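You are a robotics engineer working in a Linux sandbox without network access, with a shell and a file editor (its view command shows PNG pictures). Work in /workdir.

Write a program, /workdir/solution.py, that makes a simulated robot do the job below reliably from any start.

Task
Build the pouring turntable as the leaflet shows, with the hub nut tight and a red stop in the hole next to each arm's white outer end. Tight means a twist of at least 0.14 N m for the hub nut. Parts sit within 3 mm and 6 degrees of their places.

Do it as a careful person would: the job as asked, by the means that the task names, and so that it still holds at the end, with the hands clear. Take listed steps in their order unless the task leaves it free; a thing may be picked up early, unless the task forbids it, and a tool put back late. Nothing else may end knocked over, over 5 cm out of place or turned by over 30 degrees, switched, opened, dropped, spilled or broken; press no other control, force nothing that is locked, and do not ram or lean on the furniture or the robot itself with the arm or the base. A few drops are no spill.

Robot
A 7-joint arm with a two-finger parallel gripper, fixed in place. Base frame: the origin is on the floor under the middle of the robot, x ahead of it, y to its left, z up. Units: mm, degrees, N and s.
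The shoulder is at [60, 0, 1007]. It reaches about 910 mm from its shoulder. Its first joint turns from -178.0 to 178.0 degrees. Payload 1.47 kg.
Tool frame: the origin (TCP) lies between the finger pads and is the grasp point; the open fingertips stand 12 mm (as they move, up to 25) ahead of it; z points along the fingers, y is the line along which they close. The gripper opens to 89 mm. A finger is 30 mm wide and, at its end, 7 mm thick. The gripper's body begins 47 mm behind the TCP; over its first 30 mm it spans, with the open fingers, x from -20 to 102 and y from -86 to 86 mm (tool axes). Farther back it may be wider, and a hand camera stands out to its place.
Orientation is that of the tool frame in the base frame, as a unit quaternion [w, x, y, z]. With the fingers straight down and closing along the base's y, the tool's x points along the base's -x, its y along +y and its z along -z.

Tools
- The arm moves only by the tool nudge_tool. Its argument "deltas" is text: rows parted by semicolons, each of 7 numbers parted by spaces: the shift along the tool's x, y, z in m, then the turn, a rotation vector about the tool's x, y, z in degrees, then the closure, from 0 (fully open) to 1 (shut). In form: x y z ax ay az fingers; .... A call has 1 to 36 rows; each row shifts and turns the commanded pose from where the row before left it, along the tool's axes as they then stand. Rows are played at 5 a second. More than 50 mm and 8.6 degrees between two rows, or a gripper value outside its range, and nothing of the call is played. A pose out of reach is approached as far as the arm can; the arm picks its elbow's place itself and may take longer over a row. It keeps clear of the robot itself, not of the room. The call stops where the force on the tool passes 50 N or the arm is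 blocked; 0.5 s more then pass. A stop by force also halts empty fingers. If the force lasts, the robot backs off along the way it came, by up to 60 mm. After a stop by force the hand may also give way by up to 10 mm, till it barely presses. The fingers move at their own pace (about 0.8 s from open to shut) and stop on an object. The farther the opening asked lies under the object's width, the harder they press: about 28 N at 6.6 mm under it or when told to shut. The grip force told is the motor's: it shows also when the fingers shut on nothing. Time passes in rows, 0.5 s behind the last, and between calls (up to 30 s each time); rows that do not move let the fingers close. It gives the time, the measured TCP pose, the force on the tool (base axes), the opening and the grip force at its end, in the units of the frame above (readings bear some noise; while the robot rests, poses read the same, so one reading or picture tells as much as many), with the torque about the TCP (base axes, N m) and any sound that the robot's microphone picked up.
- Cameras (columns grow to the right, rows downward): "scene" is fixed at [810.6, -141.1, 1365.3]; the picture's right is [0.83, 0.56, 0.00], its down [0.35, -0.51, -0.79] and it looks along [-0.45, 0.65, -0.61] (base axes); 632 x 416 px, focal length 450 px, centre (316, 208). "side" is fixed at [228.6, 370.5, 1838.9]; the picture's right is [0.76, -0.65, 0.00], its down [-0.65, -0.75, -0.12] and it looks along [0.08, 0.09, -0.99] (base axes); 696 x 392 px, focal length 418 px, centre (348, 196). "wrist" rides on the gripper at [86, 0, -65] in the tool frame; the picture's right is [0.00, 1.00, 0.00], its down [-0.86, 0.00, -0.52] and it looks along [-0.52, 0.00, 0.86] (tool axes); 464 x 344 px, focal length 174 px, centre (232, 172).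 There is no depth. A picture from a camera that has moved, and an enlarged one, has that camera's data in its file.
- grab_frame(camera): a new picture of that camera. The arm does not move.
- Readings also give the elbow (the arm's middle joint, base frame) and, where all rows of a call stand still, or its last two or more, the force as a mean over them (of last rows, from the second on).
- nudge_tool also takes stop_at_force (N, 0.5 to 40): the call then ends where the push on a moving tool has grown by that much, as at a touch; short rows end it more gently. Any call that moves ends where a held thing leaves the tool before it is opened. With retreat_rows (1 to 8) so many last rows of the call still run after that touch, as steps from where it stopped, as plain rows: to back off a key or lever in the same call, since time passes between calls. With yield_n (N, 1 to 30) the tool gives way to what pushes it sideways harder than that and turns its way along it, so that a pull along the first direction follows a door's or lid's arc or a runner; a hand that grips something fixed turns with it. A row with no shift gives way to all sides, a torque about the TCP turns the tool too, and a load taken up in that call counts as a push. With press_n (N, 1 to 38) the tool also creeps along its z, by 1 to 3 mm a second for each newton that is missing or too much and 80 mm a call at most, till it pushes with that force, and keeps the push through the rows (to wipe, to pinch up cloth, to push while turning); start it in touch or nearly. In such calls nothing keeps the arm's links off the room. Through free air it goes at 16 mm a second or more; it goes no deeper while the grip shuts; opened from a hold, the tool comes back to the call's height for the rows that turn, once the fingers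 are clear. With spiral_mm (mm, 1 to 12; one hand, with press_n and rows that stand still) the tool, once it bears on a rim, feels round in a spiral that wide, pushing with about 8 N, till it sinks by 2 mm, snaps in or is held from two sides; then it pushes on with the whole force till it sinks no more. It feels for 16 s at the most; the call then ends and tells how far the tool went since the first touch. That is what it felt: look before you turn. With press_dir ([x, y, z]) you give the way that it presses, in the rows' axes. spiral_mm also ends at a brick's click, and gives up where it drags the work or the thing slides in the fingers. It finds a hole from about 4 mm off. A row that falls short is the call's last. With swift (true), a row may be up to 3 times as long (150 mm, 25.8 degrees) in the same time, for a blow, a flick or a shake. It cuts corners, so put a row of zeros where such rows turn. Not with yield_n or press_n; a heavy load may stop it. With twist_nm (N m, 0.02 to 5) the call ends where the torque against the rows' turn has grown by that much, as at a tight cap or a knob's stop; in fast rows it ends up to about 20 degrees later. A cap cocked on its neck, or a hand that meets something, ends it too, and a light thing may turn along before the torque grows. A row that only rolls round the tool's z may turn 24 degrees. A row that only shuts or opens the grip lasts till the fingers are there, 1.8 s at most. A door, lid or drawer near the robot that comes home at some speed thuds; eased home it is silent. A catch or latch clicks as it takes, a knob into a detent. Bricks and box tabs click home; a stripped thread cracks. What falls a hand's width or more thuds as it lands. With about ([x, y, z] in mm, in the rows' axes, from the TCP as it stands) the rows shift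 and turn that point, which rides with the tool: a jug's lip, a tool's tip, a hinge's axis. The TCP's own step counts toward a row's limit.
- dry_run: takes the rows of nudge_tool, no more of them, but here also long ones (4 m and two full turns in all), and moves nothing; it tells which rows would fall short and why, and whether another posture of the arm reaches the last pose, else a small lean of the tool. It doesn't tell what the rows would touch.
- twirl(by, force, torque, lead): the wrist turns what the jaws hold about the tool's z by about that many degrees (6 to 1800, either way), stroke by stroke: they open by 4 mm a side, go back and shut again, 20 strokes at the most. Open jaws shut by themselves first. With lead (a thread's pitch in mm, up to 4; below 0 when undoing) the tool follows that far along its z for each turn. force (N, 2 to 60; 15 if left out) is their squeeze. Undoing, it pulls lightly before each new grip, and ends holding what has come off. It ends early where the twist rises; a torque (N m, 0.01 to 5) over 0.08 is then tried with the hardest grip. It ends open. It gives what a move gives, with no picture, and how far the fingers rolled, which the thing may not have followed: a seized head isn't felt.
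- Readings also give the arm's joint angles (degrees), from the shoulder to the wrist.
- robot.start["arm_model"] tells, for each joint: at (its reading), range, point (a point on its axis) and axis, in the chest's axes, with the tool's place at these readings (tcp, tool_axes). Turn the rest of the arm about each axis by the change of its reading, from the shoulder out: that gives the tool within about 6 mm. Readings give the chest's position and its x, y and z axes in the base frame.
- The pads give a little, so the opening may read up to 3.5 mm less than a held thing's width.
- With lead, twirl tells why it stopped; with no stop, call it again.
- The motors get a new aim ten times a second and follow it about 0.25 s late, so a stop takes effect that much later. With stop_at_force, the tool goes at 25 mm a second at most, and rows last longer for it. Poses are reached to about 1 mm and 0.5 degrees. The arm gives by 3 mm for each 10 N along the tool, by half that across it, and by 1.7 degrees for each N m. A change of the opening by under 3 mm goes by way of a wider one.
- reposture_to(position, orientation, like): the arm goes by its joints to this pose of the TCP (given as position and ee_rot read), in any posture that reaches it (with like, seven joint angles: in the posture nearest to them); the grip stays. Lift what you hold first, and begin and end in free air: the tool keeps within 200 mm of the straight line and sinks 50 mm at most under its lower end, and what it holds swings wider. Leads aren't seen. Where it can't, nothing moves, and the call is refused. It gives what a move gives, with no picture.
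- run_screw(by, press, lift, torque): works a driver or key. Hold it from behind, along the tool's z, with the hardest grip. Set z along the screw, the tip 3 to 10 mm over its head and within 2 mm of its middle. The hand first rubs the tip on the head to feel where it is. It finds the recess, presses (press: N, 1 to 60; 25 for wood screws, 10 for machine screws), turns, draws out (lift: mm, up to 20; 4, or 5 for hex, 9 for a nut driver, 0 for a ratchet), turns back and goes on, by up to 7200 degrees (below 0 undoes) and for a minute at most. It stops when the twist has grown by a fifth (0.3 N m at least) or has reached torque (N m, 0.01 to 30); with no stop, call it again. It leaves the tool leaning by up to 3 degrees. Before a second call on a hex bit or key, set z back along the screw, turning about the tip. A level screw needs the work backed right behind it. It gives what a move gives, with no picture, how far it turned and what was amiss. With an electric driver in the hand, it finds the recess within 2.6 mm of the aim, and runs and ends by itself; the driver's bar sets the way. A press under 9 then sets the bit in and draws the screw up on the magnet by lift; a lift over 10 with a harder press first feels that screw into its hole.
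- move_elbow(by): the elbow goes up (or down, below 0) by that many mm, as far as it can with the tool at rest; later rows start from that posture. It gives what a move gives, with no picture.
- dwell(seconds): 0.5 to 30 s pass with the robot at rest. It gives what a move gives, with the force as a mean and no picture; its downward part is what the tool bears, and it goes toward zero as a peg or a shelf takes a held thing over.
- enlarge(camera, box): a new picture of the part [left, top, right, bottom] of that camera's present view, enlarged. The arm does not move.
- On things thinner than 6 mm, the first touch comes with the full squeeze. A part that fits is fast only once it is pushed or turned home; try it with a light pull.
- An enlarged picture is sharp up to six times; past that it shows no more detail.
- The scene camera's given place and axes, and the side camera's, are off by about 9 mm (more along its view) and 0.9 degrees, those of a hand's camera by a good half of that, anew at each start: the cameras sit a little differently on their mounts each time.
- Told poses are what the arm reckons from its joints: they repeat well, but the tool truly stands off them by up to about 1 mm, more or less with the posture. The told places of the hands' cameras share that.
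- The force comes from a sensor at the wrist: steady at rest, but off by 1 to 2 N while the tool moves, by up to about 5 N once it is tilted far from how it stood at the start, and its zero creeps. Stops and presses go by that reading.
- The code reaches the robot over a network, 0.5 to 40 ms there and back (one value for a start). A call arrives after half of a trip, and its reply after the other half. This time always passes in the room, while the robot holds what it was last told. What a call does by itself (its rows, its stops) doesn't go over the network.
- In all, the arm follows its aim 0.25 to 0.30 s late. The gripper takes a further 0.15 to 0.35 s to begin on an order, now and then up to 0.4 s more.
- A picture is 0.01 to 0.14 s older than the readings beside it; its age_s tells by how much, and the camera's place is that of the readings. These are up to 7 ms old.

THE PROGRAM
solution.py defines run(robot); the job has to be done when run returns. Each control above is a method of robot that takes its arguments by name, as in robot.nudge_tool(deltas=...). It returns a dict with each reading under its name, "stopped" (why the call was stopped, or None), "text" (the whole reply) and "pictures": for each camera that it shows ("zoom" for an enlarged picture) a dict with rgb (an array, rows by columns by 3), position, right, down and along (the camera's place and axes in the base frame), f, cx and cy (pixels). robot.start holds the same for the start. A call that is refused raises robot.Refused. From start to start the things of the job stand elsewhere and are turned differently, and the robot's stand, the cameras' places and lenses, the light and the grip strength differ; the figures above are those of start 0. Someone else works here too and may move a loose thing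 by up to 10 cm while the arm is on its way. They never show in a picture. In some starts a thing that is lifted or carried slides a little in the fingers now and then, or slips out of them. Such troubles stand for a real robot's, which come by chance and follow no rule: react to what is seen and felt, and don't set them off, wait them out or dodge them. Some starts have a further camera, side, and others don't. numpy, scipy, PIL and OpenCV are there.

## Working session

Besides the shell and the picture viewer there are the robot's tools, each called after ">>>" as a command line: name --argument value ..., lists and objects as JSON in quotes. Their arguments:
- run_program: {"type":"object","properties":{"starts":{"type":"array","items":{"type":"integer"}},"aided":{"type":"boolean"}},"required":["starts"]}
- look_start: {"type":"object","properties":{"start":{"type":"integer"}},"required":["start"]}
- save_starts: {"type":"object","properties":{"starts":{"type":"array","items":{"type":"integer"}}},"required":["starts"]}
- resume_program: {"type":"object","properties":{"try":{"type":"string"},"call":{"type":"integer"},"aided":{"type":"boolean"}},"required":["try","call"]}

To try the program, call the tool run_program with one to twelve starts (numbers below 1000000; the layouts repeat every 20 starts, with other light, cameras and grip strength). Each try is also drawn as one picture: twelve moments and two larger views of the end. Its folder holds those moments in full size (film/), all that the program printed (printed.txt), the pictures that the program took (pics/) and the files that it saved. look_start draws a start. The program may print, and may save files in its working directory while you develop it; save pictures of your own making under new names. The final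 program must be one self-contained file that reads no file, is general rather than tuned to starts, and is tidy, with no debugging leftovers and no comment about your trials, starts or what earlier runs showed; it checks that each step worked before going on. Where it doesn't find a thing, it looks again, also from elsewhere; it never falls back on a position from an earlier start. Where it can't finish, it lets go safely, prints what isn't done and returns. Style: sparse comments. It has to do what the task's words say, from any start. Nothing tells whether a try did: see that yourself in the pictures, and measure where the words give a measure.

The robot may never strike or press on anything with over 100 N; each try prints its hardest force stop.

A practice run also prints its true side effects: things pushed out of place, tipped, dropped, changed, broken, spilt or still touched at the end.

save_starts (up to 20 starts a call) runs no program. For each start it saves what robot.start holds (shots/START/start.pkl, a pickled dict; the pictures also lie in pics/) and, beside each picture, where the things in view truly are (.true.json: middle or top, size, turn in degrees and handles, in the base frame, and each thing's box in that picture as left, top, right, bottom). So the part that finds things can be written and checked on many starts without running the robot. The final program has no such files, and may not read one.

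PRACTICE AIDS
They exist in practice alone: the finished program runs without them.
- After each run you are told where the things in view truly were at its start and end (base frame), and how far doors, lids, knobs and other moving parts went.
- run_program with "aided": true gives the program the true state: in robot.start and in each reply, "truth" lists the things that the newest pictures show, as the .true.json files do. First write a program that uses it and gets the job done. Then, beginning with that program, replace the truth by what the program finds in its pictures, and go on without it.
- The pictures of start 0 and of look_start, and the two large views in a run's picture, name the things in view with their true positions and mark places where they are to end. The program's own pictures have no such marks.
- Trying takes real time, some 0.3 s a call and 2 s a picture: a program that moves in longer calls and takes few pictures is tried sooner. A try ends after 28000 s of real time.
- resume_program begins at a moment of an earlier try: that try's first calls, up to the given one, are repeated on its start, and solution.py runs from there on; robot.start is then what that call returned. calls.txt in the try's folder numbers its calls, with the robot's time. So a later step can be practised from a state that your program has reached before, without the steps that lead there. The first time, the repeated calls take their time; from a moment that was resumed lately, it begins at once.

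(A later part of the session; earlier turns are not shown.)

View /tmp/m.png

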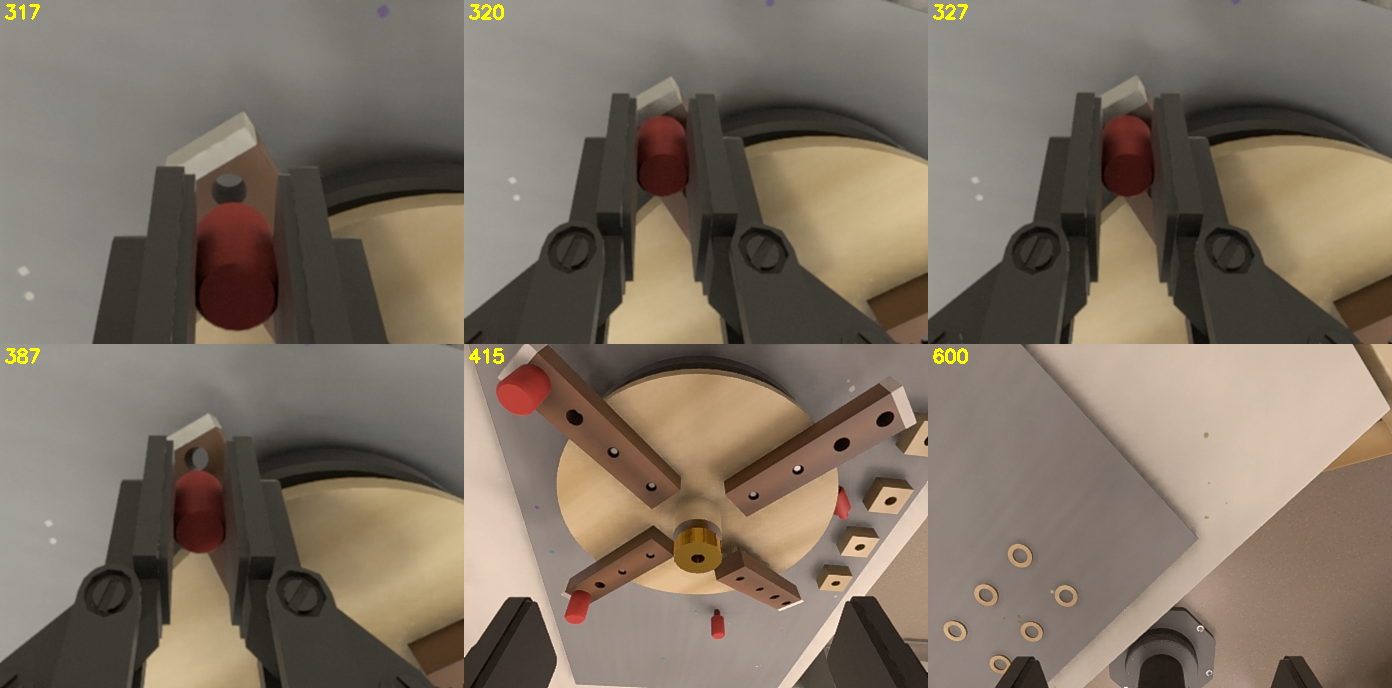

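```bash
cd /workdir/dev; ls; cat spy.py; wc -l p*.py
```

```text
S.py
S013.py
S014.py
S015.py
S016.py
S017.py
S019.py
S023.py
S024.py
S025.py
S026.py
S027.py
S028.py
S029.py
S030.py
S033.py
Snew.py
cal.pkl
cal0.py
cl.py
clean030.py
crop.py
e1.py
e2.py
e3.py
e4.py
ed.py
ev.py
ev.sh
geo.py
geo2.py
hook.py
hook2.py
hook3.py
inhand
j.sh
judge.py
lg.sh
lib0.py
mk.sh
off.py
p0_head.py
p1_arm.py
p2_view.py
p3_fit.py
p4_parts.py
p5_scene.py
p6_job.py
prep.py
probe.py
replay.py
scans
show.py
showc.py
spy.py
strip.py
t.py
t10.py
t11.py
t12.py
t13.py
t14.py
t15.py
t16.py
t17.py
t18.py
t19.py
t2.py
t20.py
t21.py
t22.py
t23.py
t24.py
t25.py
t26.py
t27.py
t28.py
t29.py
t3.py
t30.py
t31.py
t32.py
t33.py
t34.py
t35.py
t36.py
t37.py
t4.py
t5.py
t6.py
t7.py
t8.py
t9.py
tl.py
tr.py
trk.py
vis0.py


# ================================================================ DEV ONLY
import pickle as _pk, time as _t, traceback as _tb, os as _os
np.set_printoptions(precision=1, suppress=True, linewidth=250)
_spy = None
_NAME={'ball cage':'cage','steel ball':'ball','turntable platter':'platter','turntable arm':'arm','canvas stop':'stop'}
def _err(kind, pose, yaw=False):
    T=[t for t in (_spy.truth or []) if _NAME.get(t['name'])==kind.name]
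    if not T: return ''
    mid=pose({'stop':17,'platter':15,'cage':8}.get(kind.name,kind.middle[2])*Z)
    t=min(T,key=lambda t:norm(mid-t['centre']))
    if yaw: return 'yaw_err %.1f'%wrap(heading(pose.R[:,0])-t['yaw'],60 if kind is CAGE else 90)
    return 'e%.0f'%norm(mid-t['centre'])+(' t%d/%d'%(between(pose.axis,Z),t['tilt']) if t['tilt'] or between(pose.axis,Z)>4 else '')
def _fmt(a):
    if isinstance(a,float) or isinstance(a,np.floating): return '%.2f'%a
    if isinstance(a,View): return '<pic %d>'%a.number
    if isinstance(a,Bench): return ' '.join('%s:%d(%s)'%(p.kind.name[:4],100*p.share,_err(p.kind,p.pose) or 't%d z%.0f'%(between(p.pose.axis,Z),p.pose.p[2]-a.board.p[2])) for p in a.loose if p.kind is not HOLDER and not getattr(p,'told',0) and not setattr(p,'told',1))
    if isinstance(a,tuple): return str(np.array(a))
    return str(a)
def note(*a):
    line='%3d %4.0f '%(len(_spy.calls),_spy.clock)+' '.join(_fmt(x) for x in a)
    if _spy.log: 
        with open(_spy.log,'a') as f: print(line,file=f)
    else: print(line)
_vi=View.__init__
def _vinit(s,c,p): _vi(s,c,p); s.number=len(_spy.calls) if _spy else 0
View.__init__=_vinit
class Spy:
    def __init__(s, robot, log='log.txt', past=None, start=None):
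        s.r=robot; s.start=start or robot.start; s.Refused=robot.Refused; s.calls=[]; s.truth=s.start.get('truth'); s.clock=0; s.log=log; s.past=past or []
        s.drop=None; s.rng=np.random.default_rng(int(s.start['pictures']['wrist']['rgb'].sum())); s.drops={}
    def dropped(s,kw):
        rows=[r.split() for r in kw['deltas'].split(';')]; k=int(s.rng.uniform(0,DROP_SPAN)*max(1,len(rows)-6)); w=s.drop; s.drop=None
        rows=rows[:k+4]
        for r in rows[k:]: r[6]='%.3f'%(1-(w+14)/89)
        s.r.nudge_tool(deltas=';'.join(' '.join(r) for r in rows))
        rep=s.r.nudge_tool(deltas='0 0 0 0 0 0 %.3f'%(1-(w+14)/89)); rep['stopped']='INJECTED at row %d: left the tool'%k; rep['opening']=0.0
        return rep
    def __getattr__(s, name):
        def call(**kw):
            if len(s.calls)<len(s.past):
                n,k,rep=s.past[len(s.calls)]
                if n!=name: raise RuntimeError('replay differs at %d: %s / %s'%(len(s.calls)+1,n,name))
            elif name=='nudge_tool' and s.drop: rep=s.dropped(kw)
            else: rep=getattr(s.r,name)(**kw)
            s.calls.append((name,kw,rep)); s.truth=rep.get('truth',s.truth) if rep.get('pictures') else s.truth; s.clock=rep.get('clock',s.clock)
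            if rep.get('stopped') and 'stop_at_force' not in kw: note('  stopped',name,rep['stopped'])
            return rep
        return call
def _load(run, n=None):
    from PIL import Image
    start,calls=_pk.load(open('/workdir/runs/%s/calls.pkl'%run,'rb'))
    import glob
    files=iter(sorted((f for f in glob.glob('/workdir/runs/%s/pics/*.png'%run) if '/000_' not in f),key=lambda f:int(f.split('/')[-1].split('_')[0])))
    for k,(name,kw,rep) in enumerate(calls[:n]):
        for c,p in rep.get('pictures',{}).items(): p['rgb']=np.array(Image.open(next(files)).convert('RGB'))
    LATE_AT[:]=[int(l.split()[0]) for l in open('/workdir/runs/%s/log.txt'%run) if 'INJECTED at the hover' in l and (n is None or int(l.split()[0])<=n)]
    return start,calls[:n]
DROPS={}
NODROP=[]
DROP_SPAN=1.0
_go=Job.go
def _goo(s,tool):
    if s.held and len(_spy.calls)>=len(_spy.past) and int(_spy.start['pictures']['wrist']['rgb'].sum()) not in NODROP:
        n=s.held.kind.name; p,most=DROPS.get(n,(0,0))
        if _spy.rng.random()<p and _spy.drops.get(n,0)<most: _spy.drop=s.held.kind.width; _spy.drops[n]=_spy.drops.get(n,0)+1
    return _go(s,tool)
Job.go=_goo
LATE={}
OFFAIM=0.35
LATE_AT=[]
_lower=Job.lower
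def _low(s,kind,tool):
    p,most=LATE.get(kind.name,(0,0)); n='late '+kind.name
    if len(_spy.calls)+2 in LATE_AT or len(_spy.calls)>=len(_spy.past) and _spy.rng.random()<p and _spy.drops.get(n,0)<most:
        _spy.drops[n]=_spy.drops.get(n,0)+1
        off=_spy.rng.choice([0,0,2,6])*level(_spy.rng.uniform(0,360))
        s.arm.move(s.arm.tool+off); s.arm.grip(kind.width+14); s.arm.opening=0.0
        raise Trouble('INJECTED at the hover, %.0f mm off'%norm(off))
    if kind is STOP and len(_spy.calls)>=len(_spy.past) and _spy.rng.random()<OFFAIM:
        off=_spy.rng.uniform(3,6)*level(_spy.rng.uniform(0,360)); note('OFFAIM',off); tool=tool+off
    return _lower(s,kind,tool)
Job.lower=_low
_run=run
RESUME=None
def run(robot):
    global _spy
    _spy=Spy(robot)
    if RESUME:
        start,past=_load(*RESUME); _spy=Spy(robot,past=past,start=start)
    try: _run(_spy); print(_verdict())
    except Exception: note(_tb.format_exc()); print(_tb.format_exc()[-600:])
    for name,kw,rep in _spy.calls:
        for p in rep.get('pictures',{}).values(): p.pop('rgb',None)
    _pk.dump((_spy.start,_spy.calls),open('calls.pkl','wb'))

def _verdict():
    T=[rep['truth'] for n,kw,rep in _spy.calls if rep.get('pictures') and 'truth' in rep][-2:]
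    return ''
  106 p0_head.py
  184 p1_arm.py
  111 p2_view.py
  147 p3_fit.py
  357 p4_parts.py
  454 p5_scene.py
  569 p6_job.py
   11 prep.py
   17 probe.py
 1956 total
```

```bash
cd /workdir/dev; cat p6_job.py
```

```text
# ---------------------------------------------------------------- the job

TRAVEL, TRACKING = 130.0, (1.5, 1.5, 0.3, 0.02, 0.02, 3)
TIGHT, PITCH, THREAD_TURN = 0.25, 1.25, 1500


def look_pose(target, yaw, tilt, distance):
    """The tool's pose that puts the target in the middle of the picture."""
    R = tool_turn(yaw, tilt)
    return pulled_in(Pose(target - distance * R @ CAMERA.axis - R @ CAMERA.p, R))


def over(point, yaw, height):
    """The tool's pose that puts the camera so high over a point."""
    R = tool_turn(yaw, np.interp(norm((point - SHOULDER)[:2]), (400, 650, 830), (8, 20, 38)))
    return pulled_in(Pose(point + height * Z - R @ CAMERA.p, R))


class Job:
    def __init__(self, robot):
        self.robot, self.arm = robot, Arm(robot)
        self.camera = Camera(robot, self.arm)
        self.bench, self.height = None, 900.0
        self.held, self.grasp = None, None
        self.unsure, self.tried = False, []

    def go(self, tool):
        if self.held:
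            stopped = self.arm.travel(tool, self.low_way(tool), 26)
        else:
            stopped = self.arm.travel(tool, lambda pose: raised(pose, self.height), 40)
        if stopped:
            raise Trouble("a move was cut short: %s" % stopped)

    def low_way(self, goal):
        """A part is carried just clear of the others, and away from the table's edge."""
        board, plate, ends = self.bench.board, self.bench.plate, np.array([self.arm.tool.p, goal.p])
        hand = [corners(*box) for box in hand_boxes(self.arm.opening)]
        load = np.vstack([self.grasp.inv(self.held.kind.body), *hand])

        def bend(pose):
            depth = min(-50, *(board.inv(ends)[:, 1] + norm((ends - pose.p)[:, :2])))
            pose += max(0, depth - board.inv(pose.p)[1]) * board.R[:, 1]
            floor = board.p[2] + np.interp(norm((pose(load) - plate.p)[:, :2]), (155, 210), (100, 48))
            return pose + max(0, *(floor - pose(load)[:, 2])) * Z

        return bend

    # ------------------------------------------------------------ looking

    def find_bench(self):
        """Looks for the base from one place after another, first where the scene camera points."""
        scene = self.robot.start["pictures"]["scene"]
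        ahead = bearing(scene["position"] + scene["along"] * (750 - scene["position"][2]) / scene["along"][2])
        for yaw in wrap(ahead + np.array([0, -20, 20, -45, 45, -90, 90])).clip(-130, 130):
            with suppress(Trouble):
                self.go(Pose((SHOULDER + 470 * level(yaw)) * [1, 1, 0] + 1100 * Z, tool_turn(yaw, 31)))
                first = self.camera.take()
                self.bench = Bench(find_board(first, self.measure_base(first)))
                self.height = self.bench.board.p[2] + TRAVEL
                return
        raise Trouble("the base was not found")

    def measure_base(self, first):
        """The place of the base that the first picture shows; the camera is calibrated on it."""
        arm, camera = self.arm, self.camera
        camera.mount = Pose(0 * Z)
        for base in find_base(first, 760):
            camera.mount, views, fingers = Pose(0 * Z), [camera.take(base, 110)], []
            base, share = calibrate(camera, views, [], base)
            if share > 0.7:
                for turn, tilt in ((95, 0), (0, 22), (-95, 0)):
                    self.go(look_pose(base, bearing(base) + turn, tilt, 240 + tilt))
                    views.append(camera.take(base, 115))
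                    fingers.append(camera.take(arm.tool(5 * Z), 45))
                base, share = calibrate(camera, views, fingers, base)
                note("calibrated", base, share, camera.mount.p)
                if share > 0.9:
                    return base
                break
        raise Trouble("the base is not in view")

    def survey(self):
        board = self.bench.board
        self.arm.set_opening(MAX_OPENING)
        R = board.R @ tool_turn(90, 20)
        self.go(pulled_in(Pose(board(np.array([0, -70, 450])) - R @ CAMERA.p, R)))
        self.bench.scan([self.camera.take(board(np.array([u, v, 0])), 140) for u in (-350, 0, 350) for v in (50, -130)])
        note("survey", self.bench)

    def inspect(self, point, half=100.0, aside=110):
        """Renews what is known round a point, from above and from one side."""
        point = np.array([*point[:2], self.bench.board.p[2]])
        self.arm.set_opening(MAX_OPENING)
        yaw, views = bearing(point), []
        side = aside * level(yaw + np.copysign(90, wrap(bearing(self.bench.plate.p) - yaw)))
        for shift in (side, 0 * side):
            self.go(over(point + shift, yaw, 245))
            views.append(self.camera.take(point + 10 * Z, half + 15))
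        self.bench.scan(views[1:], views[:1], point, half)
        note("inspect", self.bench, point)

    def tries(self, part):
        return sum(norm(part.middle - place) < 12 for place in self.tried)

    def search(self, kind):
        """The loose parts of a kind; if none looks promising, the bench is looked over, at last from near by."""
        def lacking():
            return bench.wants(kind) and all(self.tries(part) > 2 for part in bench.known(kind))

        bench = self.bench
        if lacking():
            self.survey()
        if kind is STOP and not bench.known(kind):
            self.turn_platter(45)
        for u, v in ((0, -130), (0, 60), (230, -150), (430, -150), (430, 60), (220, 60),
                     (-220, 60), (-430, 60), (-430, -150), (-230, -150)):
            if lacking():
                self.inspect(bench.board(np.array([u, v, 0])), 125)
        if not bench.known(kind):
            raise Trouble("no loose %s was found" % kind.name)
        return bench.known(kind)

    def track(self, root, views, reach, front=()):
        """The pictured pose of the cage or the platter, which may have turned by up to reach."""
        arms = [seat.offset for seat in self.bench.fitted if seat.kind is BEAM]
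        kind = Deck(arms) if root.kind is PLATTER else CAGE
        guesses = root.pose, best_turn(kind, root.pose, views, np.arange(-reach, reach + 1))
        pose, share = max((fit(kind, guess, views, TRACKING, front=front) for guess in guesses), key=lambda f: f[1])
        note("track", kind.name, share, pose.p - root.pose.p, rotvec(pose.R @ root.pose.R.T)[2], _err(root.kind, pose, True), views[0])
        if share < 0.35:
            raise Trouble("the %s is not where it was" % kind.name)
        self.bench.follow(root, pose)
        return pose

    def find_again(self):
        """Finds the turntable, in case it has been shifted."""
        bench = self.bench
        top = bench.platter if bench.platter.filled else bench.base
        self.arm.set_opening(MAX_OPENING)
        self.go(over(top.pose.p, bearing(top.pose.p), 300))
        view = self.camera.take(top.pose.p, 210)
        guesses = (top.pose + [x, y, 0] for x, y in product(range(-105, 106, 15), repeat=2))
        pose, share = max((fit(top.kind, guess, [view], (10, 10, 0.1, 0.02, 0.02, 0.02), spans=(10, 5, 2))
                           for guess in guesses), key=lambda f: f[1])
        note("AGAIN", share, pose.p - top.pose.p, view)
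        if share > (0.4 if top is bench.platter else 0.6) and norm(pose.p - top.pose.p) > 3:
            bench.base.offset += (pose.p - top.pose.p) * [1, 1, 0]

    # ------------------------------------------------------------ taking a part

    def choose(self, seats):
        """A part and a seat that it can be brought to; the farthest seats go first."""
        parts = sorted(self.search(seats[0].kind), key=lambda part: self.tries(part) - part.share)
        seats = sorted(seats, key=lambda seat: -norm((seat.pose.p - SHOULDER)[:2]))
        best = (np.inf, parts[0], seats[0])
        for seat in seats:
            for part in parts:
                if best[0] > 1.2 and self.tries(part) == self.tries(parts[0]):
                    best = min(best, (plan_grasp(self.bench, part, seat.goal)[0], part, seat), key=lambda b: b[0])
            if best[0] < np.inf:
                break
        return best[1:]

    def look_at(self, part):
        """The part, or what has to come off it first, freshly measured from near by."""
        self.tried.append(part.middle)
        self.inspect(part.middle, max(100, part.kind.radius + 40), 110 if self.tries(part) % 2 else -110)
        near = [p for p in self.bench.known(part.kind) if norm((p.middle - part.middle)[:2]) < 25]
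        if not near:
            raise Trouble("the %s is no longer there" % part.kind.name)
        return self.bench.topmost(min(near, key=lambda p: norm(p.middle - part.middle)))

    def take(self, part, goal, axial=False):
        """Grips a part so that it can be brought to goal, and lifts it if it is free; False if no grasp will do."""
        arm, kind = self.arm, part.kind
        _, grasp, opening = plan_grasp(self.bench, part, goal, axial)
        if grasp is None:
            return False
        note("plan", kind.name, _, opening, grasp.inv(kind.grip), between(grasp.axis, -Z), posture(part.pose @ grasp))
        arm.set_opening(opening)
        self.go(part.pose @ grasp @ Pose(-BACK * Z))
        view = self.camera.take(part.middle, kind.radius + 14)
        slack = np.array(kind.slack) * [0.4, 0.4, 0.05, 0.1, 0.1, 0.5]
        pose, share = fit(kind, part.pose, [view], slack, front=self.bench.overhead(part.middle))
        note("pregrasp", kind.name, share, pose.p - part.pose.p, rotvec(pose.R @ part.pose.R.T), view)
        if unseen(self.bench, part, part.pose @ grasp):
            pose = part.pose
        elif share < 0.42 or norm(pose(kind.middle) - part.middle) > 5:
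            raise Trouble("the %s has moved" % kind.name)
        tool = view.command(pose @ grasp)
        arm.move(tool @ Pose(-0.75 * BACK * Z))
        arm.move(tool, step=4, stop_at_force=5)
        if not alike(arm.tool, tool, 3, 3):
            arm.move(tool @ Pose(-BACK * Z))
            self.bench.wanted_gap += 1
            raise Trouble("the fingers met something by the %s" % kind.name)
        arm.grip(0)
        note("gripped", arm.opening, arm.force)
        self.bench.loose = self.bench.others(part)
        if kind is BALL:
            grasp = turned_about(kind.middle, tool_turn(0) @ grasp.R.T) @ grasp
        self.held, self.grasp, self.bench.wanted_gap = part, grasp, 1.0
        if not self.holds():
            self.let_go(-tool.axis)
            raise Trouble("the grip missed the %s" % kind.name)
        if self.bench.threaded(part):
            return True
        shift = self.bench.way_out(part, tool)
        if shift.any(): note("WAY OUT", shift)
        clear = arm.tool + shift + 3 * Z
        if arm.play(line(arm.tool, arm.tool + 3 * Z) + line(arm.tool + 3 * Z, clear, 8) * int(shift.any())
                    + line(clear, clear + 22 * Z, 8)):
            raise Trouble("the %s did not come up" % kind.name)
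        return True

    def holds(self):
        return self.held is not None and -5 < self.arm.opening - self.held.kind.width < 2.5

    def let_go(self, away=Z):
        self.arm.grip(self.held.kind.width + RELEASE)
        self.held = None
        self.arm.move(self.arm.tool + BACK * away, step=10, rest=2)

    def park(self):
        """Sets the held part down, if need be where it lay."""
        part, bench = self.held, self.bench
        goals = (best_seating(bench, part.kind, self.grasp, pose) for pose in bench.parkings(part))
        tool = next(filter(None, goals), part.pose) @ self.grasp
        note("PARK", tool.p, between(tool.axis, -Z), between((tool @ self.grasp.inv).axis, Z))
        self.go(tool + 25 * Z)
        self.arm.move(tool + 8 * Z, step=8)
        self.arm.move(tool + -8 * Z, step=1.5, rest=0, stop_at_force=2.5)
        note("  down", self.arm.tool.p - tool.p, self.arm.force)
        self.let_go(-tool.axis)
        self.inspect(tool.p, max(100, part.kind.radius + 40))

    # ------------------------------------------------------------ fitting it

    def in_hand(self):
        """Renews the grasp from a picture of the held part, and gives that picture."""
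        kind, grasp = self.held.kind, self.grasp
        centre = (kind.body.min(0) + kind.body.max(0)) / 2
        view = self.camera.take((self.arm.tool @ grasp.inv)(centre), kind.radius + 14)
        slack = (4, 0.4, 4, 1, 8, 1) if kind is not BALL else (4, 0.4, 4, 0.01, 0.01, 0.01)
        pose, share = max((fit(kind, view.tool @ grasp.inv, [view], slack, view.tool.R, spans)
                           for spans in ((2, 1, 0.5, 0.3), (8, 5, 3, 2, 1, 0.5, 0.3))), key=lambda f: f[1])
        note("inhand", kind.name, share, (view.tool.inv @ pose)(kind.middle) - grasp.inv(kind.middle), rotvec(view.tool.R.T @ pose.R @ grasp.R), view)
        if share < 0.8 * kind.least_share or not self.holds():
            raise Trouble("the %s has slipped in the fingers" % kind.name)
        shift, sight = pose(kind.middle) - (view.tool @ grasp.inv)(kind.middle), unit(pose(kind.middle) - view.pose.p)
        if kind.round and norm(shift) < kind.doubt_range:
            # One picture tells the distance of a small part only roughly.
            pose += -kind.doubt * dot(shift, sight) * sight
        self.grasp = pose.inv @ view.tool
        return view

    def line_up(self, seat):
        """Holds the part over its seat; gives the tool's pose that seats it."""
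        arm, kind = self.arm, seat.kind
        for _ in range(4):
            goal = best_seating(self.bench, kind, self.grasp, seat.goal)
            if goal is None:
                break
            hover = goal @ self.grasp + (kind.entry + 14) * Z
            if alike(hover, arm.tool, 20, 12):
                arm.move(hover, step=8, rest=2)
            else:
                self.go(hover)
            goal, view = seat.parent.pose.inv @ goal, self.in_hand()
            parent = self.find_parent(seat, [Part(kind, view.tool @ self.grasp.inv)])
            tool = view.command(parent @ goal @ self.grasp)
            if kind is NUT and (between(tool.axis, -Z) > 3 or norm(self.grasp.p[:2]) > 2.5):
                break
            if alike(tool + (arm.tool.p - tool.p) * Z, arm.tool, 4, 3):
                return tool
        raise Trouble("the %s cannot be seated as it is held" % kind.name)

    def find_parent(self, seat, front):
        """The pose of the part that bears a seat, from a new picture; the platter hides the base."""
        kind, near = seat.parent.kind, seat.parent.pose
        if seat.kind is PLATTER:
            return near
        view = self.camera.take(seat.pose.p, 45 if kind is BEAM else 110)
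        if kind in (CAGE, PLATTER):
            return self.track(seat.root, [view], 20, front)
        pose, share = self.find_arm(near, view, front) if kind is BEAM else fit(kind, near, [view], TRACKING)
        note("  parent", kind.name, share, pose.p - near.p, rotvec(pose.R @ near.R.T)[2], view)
        if share < 0.5:
            raise Trouble("the %s is not where it was" % kind.name)
        return pose

    def find_arm(self, near, view, front):
        """The fit of an arm on the platter, which may have turned a little."""
        bench = self.bench
        fits = (fit(BEAM, bench.spin(turn) @ near, [view], TRACKING, front=front) for turn in range(-12, 13))
        pose, share = max(fits, key=lambda f: f[1] - 0.03 * min(norm(f[0].p - near.p), 4))
        tipped, more = fit(BEAM, pose, [view], (2, 2, 2, 6, 6, 3), front=front)
        if more > share and between(tipped.axis, Z) > 4:
            raise Trouble("an arm has tipped")
        turn = heading(pose.p - bench.plate.p) - heading(near.p - bench.plate.p)
        if share > 0.5 and abs(wrap(turn)) > 1.5:
            bench.follow(bench.platter, bench.spin(turn) @ bench.platter.pose)
        return pose, share

    def lower(self, kind, tool):
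        """Feels the part down into its seat, and tells whether it got there."""
        arm = self.arm
        arm.move(tool + (kind.entry + 4) * Z, step=8, rest=1)
        arm.move(tool + -kind.sink * Z, step=2.5, rest=0, stop_at_force=kind.touch)
        note("lower", arm.tool.p - tool.p, arm.force)
        if kind is NUT:
            arm.play([], rest=3, press_n=10, press_dir=(-tool.R[2]).tolist(), spiral_mm=3)
            note("spiral", arm.tool.p - tool.p, arm.force)
        off = arm.tool.p - tool.p
        return self.holds() and off[2] < (2 if kind is NUT else 3.5) and norm(off[:2]) < 4.5

    def tips(self, arm):
        """Whether the held stop has missed its hole and tips the arm, which takes hardly any force."""
        view = self.camera.take(arm.pose(15 * X), 60)
        front = [Part(STOP, view.tool @ self.grasp.inv)]
        guesses = (arm.pose @ turned_about(12 * X, rot(tilt * Y)) for tilt in (0, 6, 12, 18))
        fits = (fit(BEAM, guess, [view], (2, 2, 2, 4, 4, 3), front=front) for guess in guesses)
        pose, share = max(fits, key=lambda f: f[1])
        note("  tips", share, between(pose.axis, Z), view)
        return share > 0.5 and between(pose.axis, Z) > 6

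    def insert(self, seat):
        for shift in 1.5 * np.array([0 * Z, 0 * Z, Y, -Y, X, -X]):
            down = self.lower(seat.kind, self.line_up(seat) + seat.pose.R @ shift)
            if down and not (seat.kind is STOP and self.tips(seat.parent)):
                return
            note("MISS")
            self.arm.move(self.arm.tool + 12 * Z, step=4)
            if not self.holds():
                raise Trouble("the %s has slipped out" % seat.kind.name)
        raise Trouble("the %s does not go into its seat" % seat.kind.name)

    def leave_in(self, seat):
        """Lets go of a seated part, the nut once it is tight, and sees that it stays."""
        if seat is seat.root:
            self.bench.follow(seat, self.arm.tool @ self.grasp.inv)
        if seat.kind is NUT:
            self.tighten()
        self.let_go()
        seat.filled = True
        view = self.camera.take(seat.middle, max(seat.kind.radius + 14, 60))
        if not self.sits(seat, self.track(seat.root, [view], 8), [view]):
            self.audit()

    def tighten(self):
        """Runs the nut down till it is tight; one that binds early or never is taken off again."""
        rolled = 0
        for _ in range(6):
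            reply = self.arm.read(self.robot.twirl(by=1800, force=15, torque=TIGHT, lead=PITCH))
            rolled += reply["fingers rolled"]
            note("twirl", self.arm.tool.p, reply["text"].split("fingers rolled")[-1].replace("\n", " "))
            if "torque" in (reply["stopped"] or ""):
                if rolled > THREAD_TURN:
                    return
                break
        for _ in range(3):
            if not self.holds():
                reply = self.arm.read(self.robot.twirl(by=-1800, force=15, torque=2 * TIGHT, lead=-PITCH))
                note("UNDO", self.arm.tool.p, self.arm.opening, reply["text"].split("fingers rolled")[-1].replace("\n", " "))
        raise Trouble("the hub nut does not run down tight")

    def turn_platter(self, angle):
        """Turns the platter by one of its arms, to uncover what stands beneath them."""
        arm, bench, self.unsure = self.arm, self.bench, True
        self.look_over()
        holds = Pose.stack([seat.pose @ Pose([-18, 0, 5], tool_turn(turn)) @ Pose(-fingertip(30) * Z)
                            for seat in bench.fitted if seat.kind is BEAM for turn in (0, 180)])
        paths = [bench.spin(turn) @ holds for turn in np.linspace(0, angle, 12)]
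        k = sum(pose_cost(path) for path in paths).argmin()
        arm.set_opening(31)
        self.go(holds[k] + BACK * Z)
        arm.move(holds[k], step=4, stop_at_force=5)
        if alike(arm.tool, holds[k], 3, 3):
            arm.play([path[k] for path in paths[1:]], rest=3, stop_at_force=10)
        note("TURNED", arm.tool.p - paths[-1][k].p, arm.force)
        arm.move(arm.tool + BACK * Z, step=10)
        bench.follow(bench.platter, bench.spin(angle) @ bench.platter.pose)
        self.audit()
        self.unsure = False

    def shove(self, part):
        run = plan_shove(self.bench, part)
        note("SHOVE", len(run))
        if len(run) > 2:
            self.arm.set_opening(0)
            self.go(run[0] @ Pose(-BACK * Z))
            self.arm.move(run[0], step=4, stop_at_force=5)
            if alike(self.arm.tool, run[0], 3, 3):
                self.arm.move(run[-1], step=4, stop_at_force=6)
            note("  shoved", self.arm.tool.p - run[0].p, self.arm.force)
            self.arm.move(self.arm.tool @ Pose(-BACK * Z), step=10)
            self.inspect(part.middle, 150)

    def drag(self, tool, way):
        """Draws an arm off the board's edge, by the little of it that stands above the board."""
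        arm = self.arm
        arm.set_opening(40)
        self.go(tool + BACK * Z)
        arm.move(tool + 8 * Z, step=8)
        arm.move(tool + -3 * Z, step=1.5, rest=0, stop_at_force=2.5)
        note("DRAG", arm.tool.p - tool.p, arm.force, way)
        arm.move(arm.tool + Z)
        arm.grip(0)
        arm.move(arm.tool + way, step=1.5, stop_at_force=8)
        note("  dragged", arm.tool.p - tool.p, arm.force, arm.opening)
        arm.grip(BEAM.width + RELEASE)
        arm.move(arm.tool + BACK * Z, step=10)

    def settle(self, seat):
        """Presses an arm that has tipped flat again, between its pins."""
        point, yaw = seat.pose(np.array([-24, 0, 14])), heading(seat.pose.R[:, 0])
        tools = Pose.stack([Pose(point, tool_turn(yaw + turn, tilt)) for turn in (0, 180) for tilt in (0, 10, 20)])
        tool = tools[pose_cost(tools).argmin()] @ Pose(-fingertip(0) * Z)
        self.arm.set_opening(0)
        self.go(tool + BACK * Z)
        self.arm.move(tool + -3 * Z, step=2.5, stop_at_force=8)
        note("SETTLE", self.arm.tool.p - tool.p)
        self.arm.move(tool + BACK * Z)

    # ------------------------------------------------------------ checking the work

    def sits(self, seat, root, views):
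        """Whether the pictures, in which the cage or the platter has the pose root, show a part in its seat."""
        kind, near = seat.kind, root @ seat.root.pose.inv @ seat.pose
        if seat is seat.root or kind is NUT and not seat.filled:
            return seat is seat.root
        if kind is BALL:
            return BALL.in_ring(near.p, views)
        pose, share = fit(kind, near, views, (2, 2, 2, 4, 4, 3))
        off, tilt = pose(kind.middle) - near(kind.middle), between(pose.axis, Z)
        if seat.filled or share > .3: note("  sits", kind.name, share, pose(kind.middle) - near(kind.middle), tilt, views[0])
        upright = tilt < (12 if kind is STOP else 3.5)
        return bool(share > kind.least_share and max(norm(off[:2]), abs(off[2])) < 3 and upright)

    def look_over(self):
        """The seats of the turntable whose parts are seen from two sides; the platter hides the cage."""
        bench, views = self.bench, []
        root = bench.platter if bench.platter.filled else bench.cage
        self.arm.set_opening(MAX_OPENING)
        for turn in (90, -90):
            self.go(look_pose(root.middle, bearing(root.middle) + turn, -10, 235))
            views.append(self.camera.take(root.middle, 120 if root is bench.platter else 75))
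        pose = self.track(root, views, 44 if root is bench.platter else 29)
        return [seat for seat in bench.seats if (self.sits(seat, pose, views) if seat.root is root else seat.filled)]

    def audit(self):
        """Renews which seats are filled."""
        bench, filled = self.bench, self.look_over()
        tipped = [seat for seat in bench.fitted if seat.kind is BEAM and seat not in filled]
        for seat in tipped:
            self.settle(seat)
        if tipped:
            filled = self.look_over()
        lost = any(seat not in filled for seat in bench.fitted)
        for seat in bench.seats:
            seat.filled = seat in filled
        note("audit", "".join("x" if s.filled else "." for s in bench.seats))
        bench.loose = [p for p in bench.loose if all(norm(p.middle - seat.middle) > 8 for seat in filled)]
        if lost:
            self.inspect(bench.plate.p, 140)

    def recover(self):
        """Frees the hand after a trouble, and looks at what may have changed."""
        if self.holds():
            self.park()
        elif self.held:
            self.held, self.unsure = None, True
            self.survey()
        if not self.bench.platter.filled:
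            self.clear_way()
        if self.unsure:
            self.unsure = False
            self.find_again()
            if self.bench.cage.filled:
                self.audit()
            self.inspect(self.bench.plate.p, 140)

    def move_aside(self, part):
        """Sets a part down where it can be gripped better; failing that, makes room round it."""
        bench = self.bench
        if bench.threaded(part):
            raise Trouble("the hub nut hangs on its thread")
        ways = [part, Part(EDGEWISE, part.pose)] if part.kind is BEAM else [part]
        if any(self.take(way, pose) for way in ways for pose in bench.parkings(way)):
            return self.park()
        angle = bench.freeing_turn(part)
        if abs(angle) > 8:
            self.turn_platter(np.clip(angle, -60, 60))
        elif part.kind is BEAM:
            self.shove(part)
        raise Trouble("there is no grasp on the %s" % part.kind.name)

    def clear_way(self):
        """Deals with one part that is in the way, and tells whether there was any."""
        for part in self.bench.loose:
            if self.tries(part) < 2 and self.bench.in_the_way(part):
                part = self.look_at(part)
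                if not self.bench.adopt(part):
                    self.move_aside(part)
                return True
        return False

    def step(self):
        """Fits the next part, or makes ready for that."""
        bench = self.bench
        kind = bench.free[0].kind
        seats = [seat for seat in bench.free if seat.kind is kind]
        part, seat = self.choose(seats)
        part = self.look_at(part)
        if bench.adopt(part):
            return
        drag = plan_drag(bench, part)
        if drag and self.tries(part) < 4:
            return self.drag(*drag)
        ready = part.kind is kind and (kind is not NUT or between(part.pose.axis, Z) < 8)
        if not (ready and self.take(part, seat.goal, axial=kind is NUT)):
            return self.move_aside(part)
        self.unsure = True
        if bench.threaded(part):
            self.arm.play([], rest=3, press_n=10)
        else:
            self.insert(seat)
        self.leave_in(seat)
        if kind not in (CAGE, PLATTER) and all(seat.filled for seat in seats):
            self.audit()
        self.unsure = False

    def build(self):
        """Fills the seats in the leaflet's order, as long as there is progress."""
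        self.find_bench()
        self.survey()
        trouble, most, tries = None, 0, 0
        while trouble or self.bench.free:
            if len(self.bench.fitted) > most:
                most, tries = len(self.bench.fitted), 0
            tries += 1
            if tries > 16:
                raise trouble or Trouble("there is no progress")
            try:
                if trouble:
                    self.recover()
                    trouble = None
                elif not self.clear_way():
                    self.step()
            except (Trouble, self.robot.Refused) as error:
                note("TROUBLE", error)
                trouble = error

    def give_up(self, trouble):
        missing = [seat.kind.name for seat in self.bench.free] if self.bench else ["everything"]
        print("Not done: %s. Still to be fitted: %s." % (trouble, ", ".join(missing)))
        with suppress(Trouble, self.robot.Refused):
            if self.holds():
                self.park()
            self.arm.move(pulled_in(raised(self.arm.tool, self.height)))


def run(robot):
    job = Job(robot)
    try:
        job.build()
    except (Trouble, robot.Refused) as trouble:
        job.give_up(trouble)
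```

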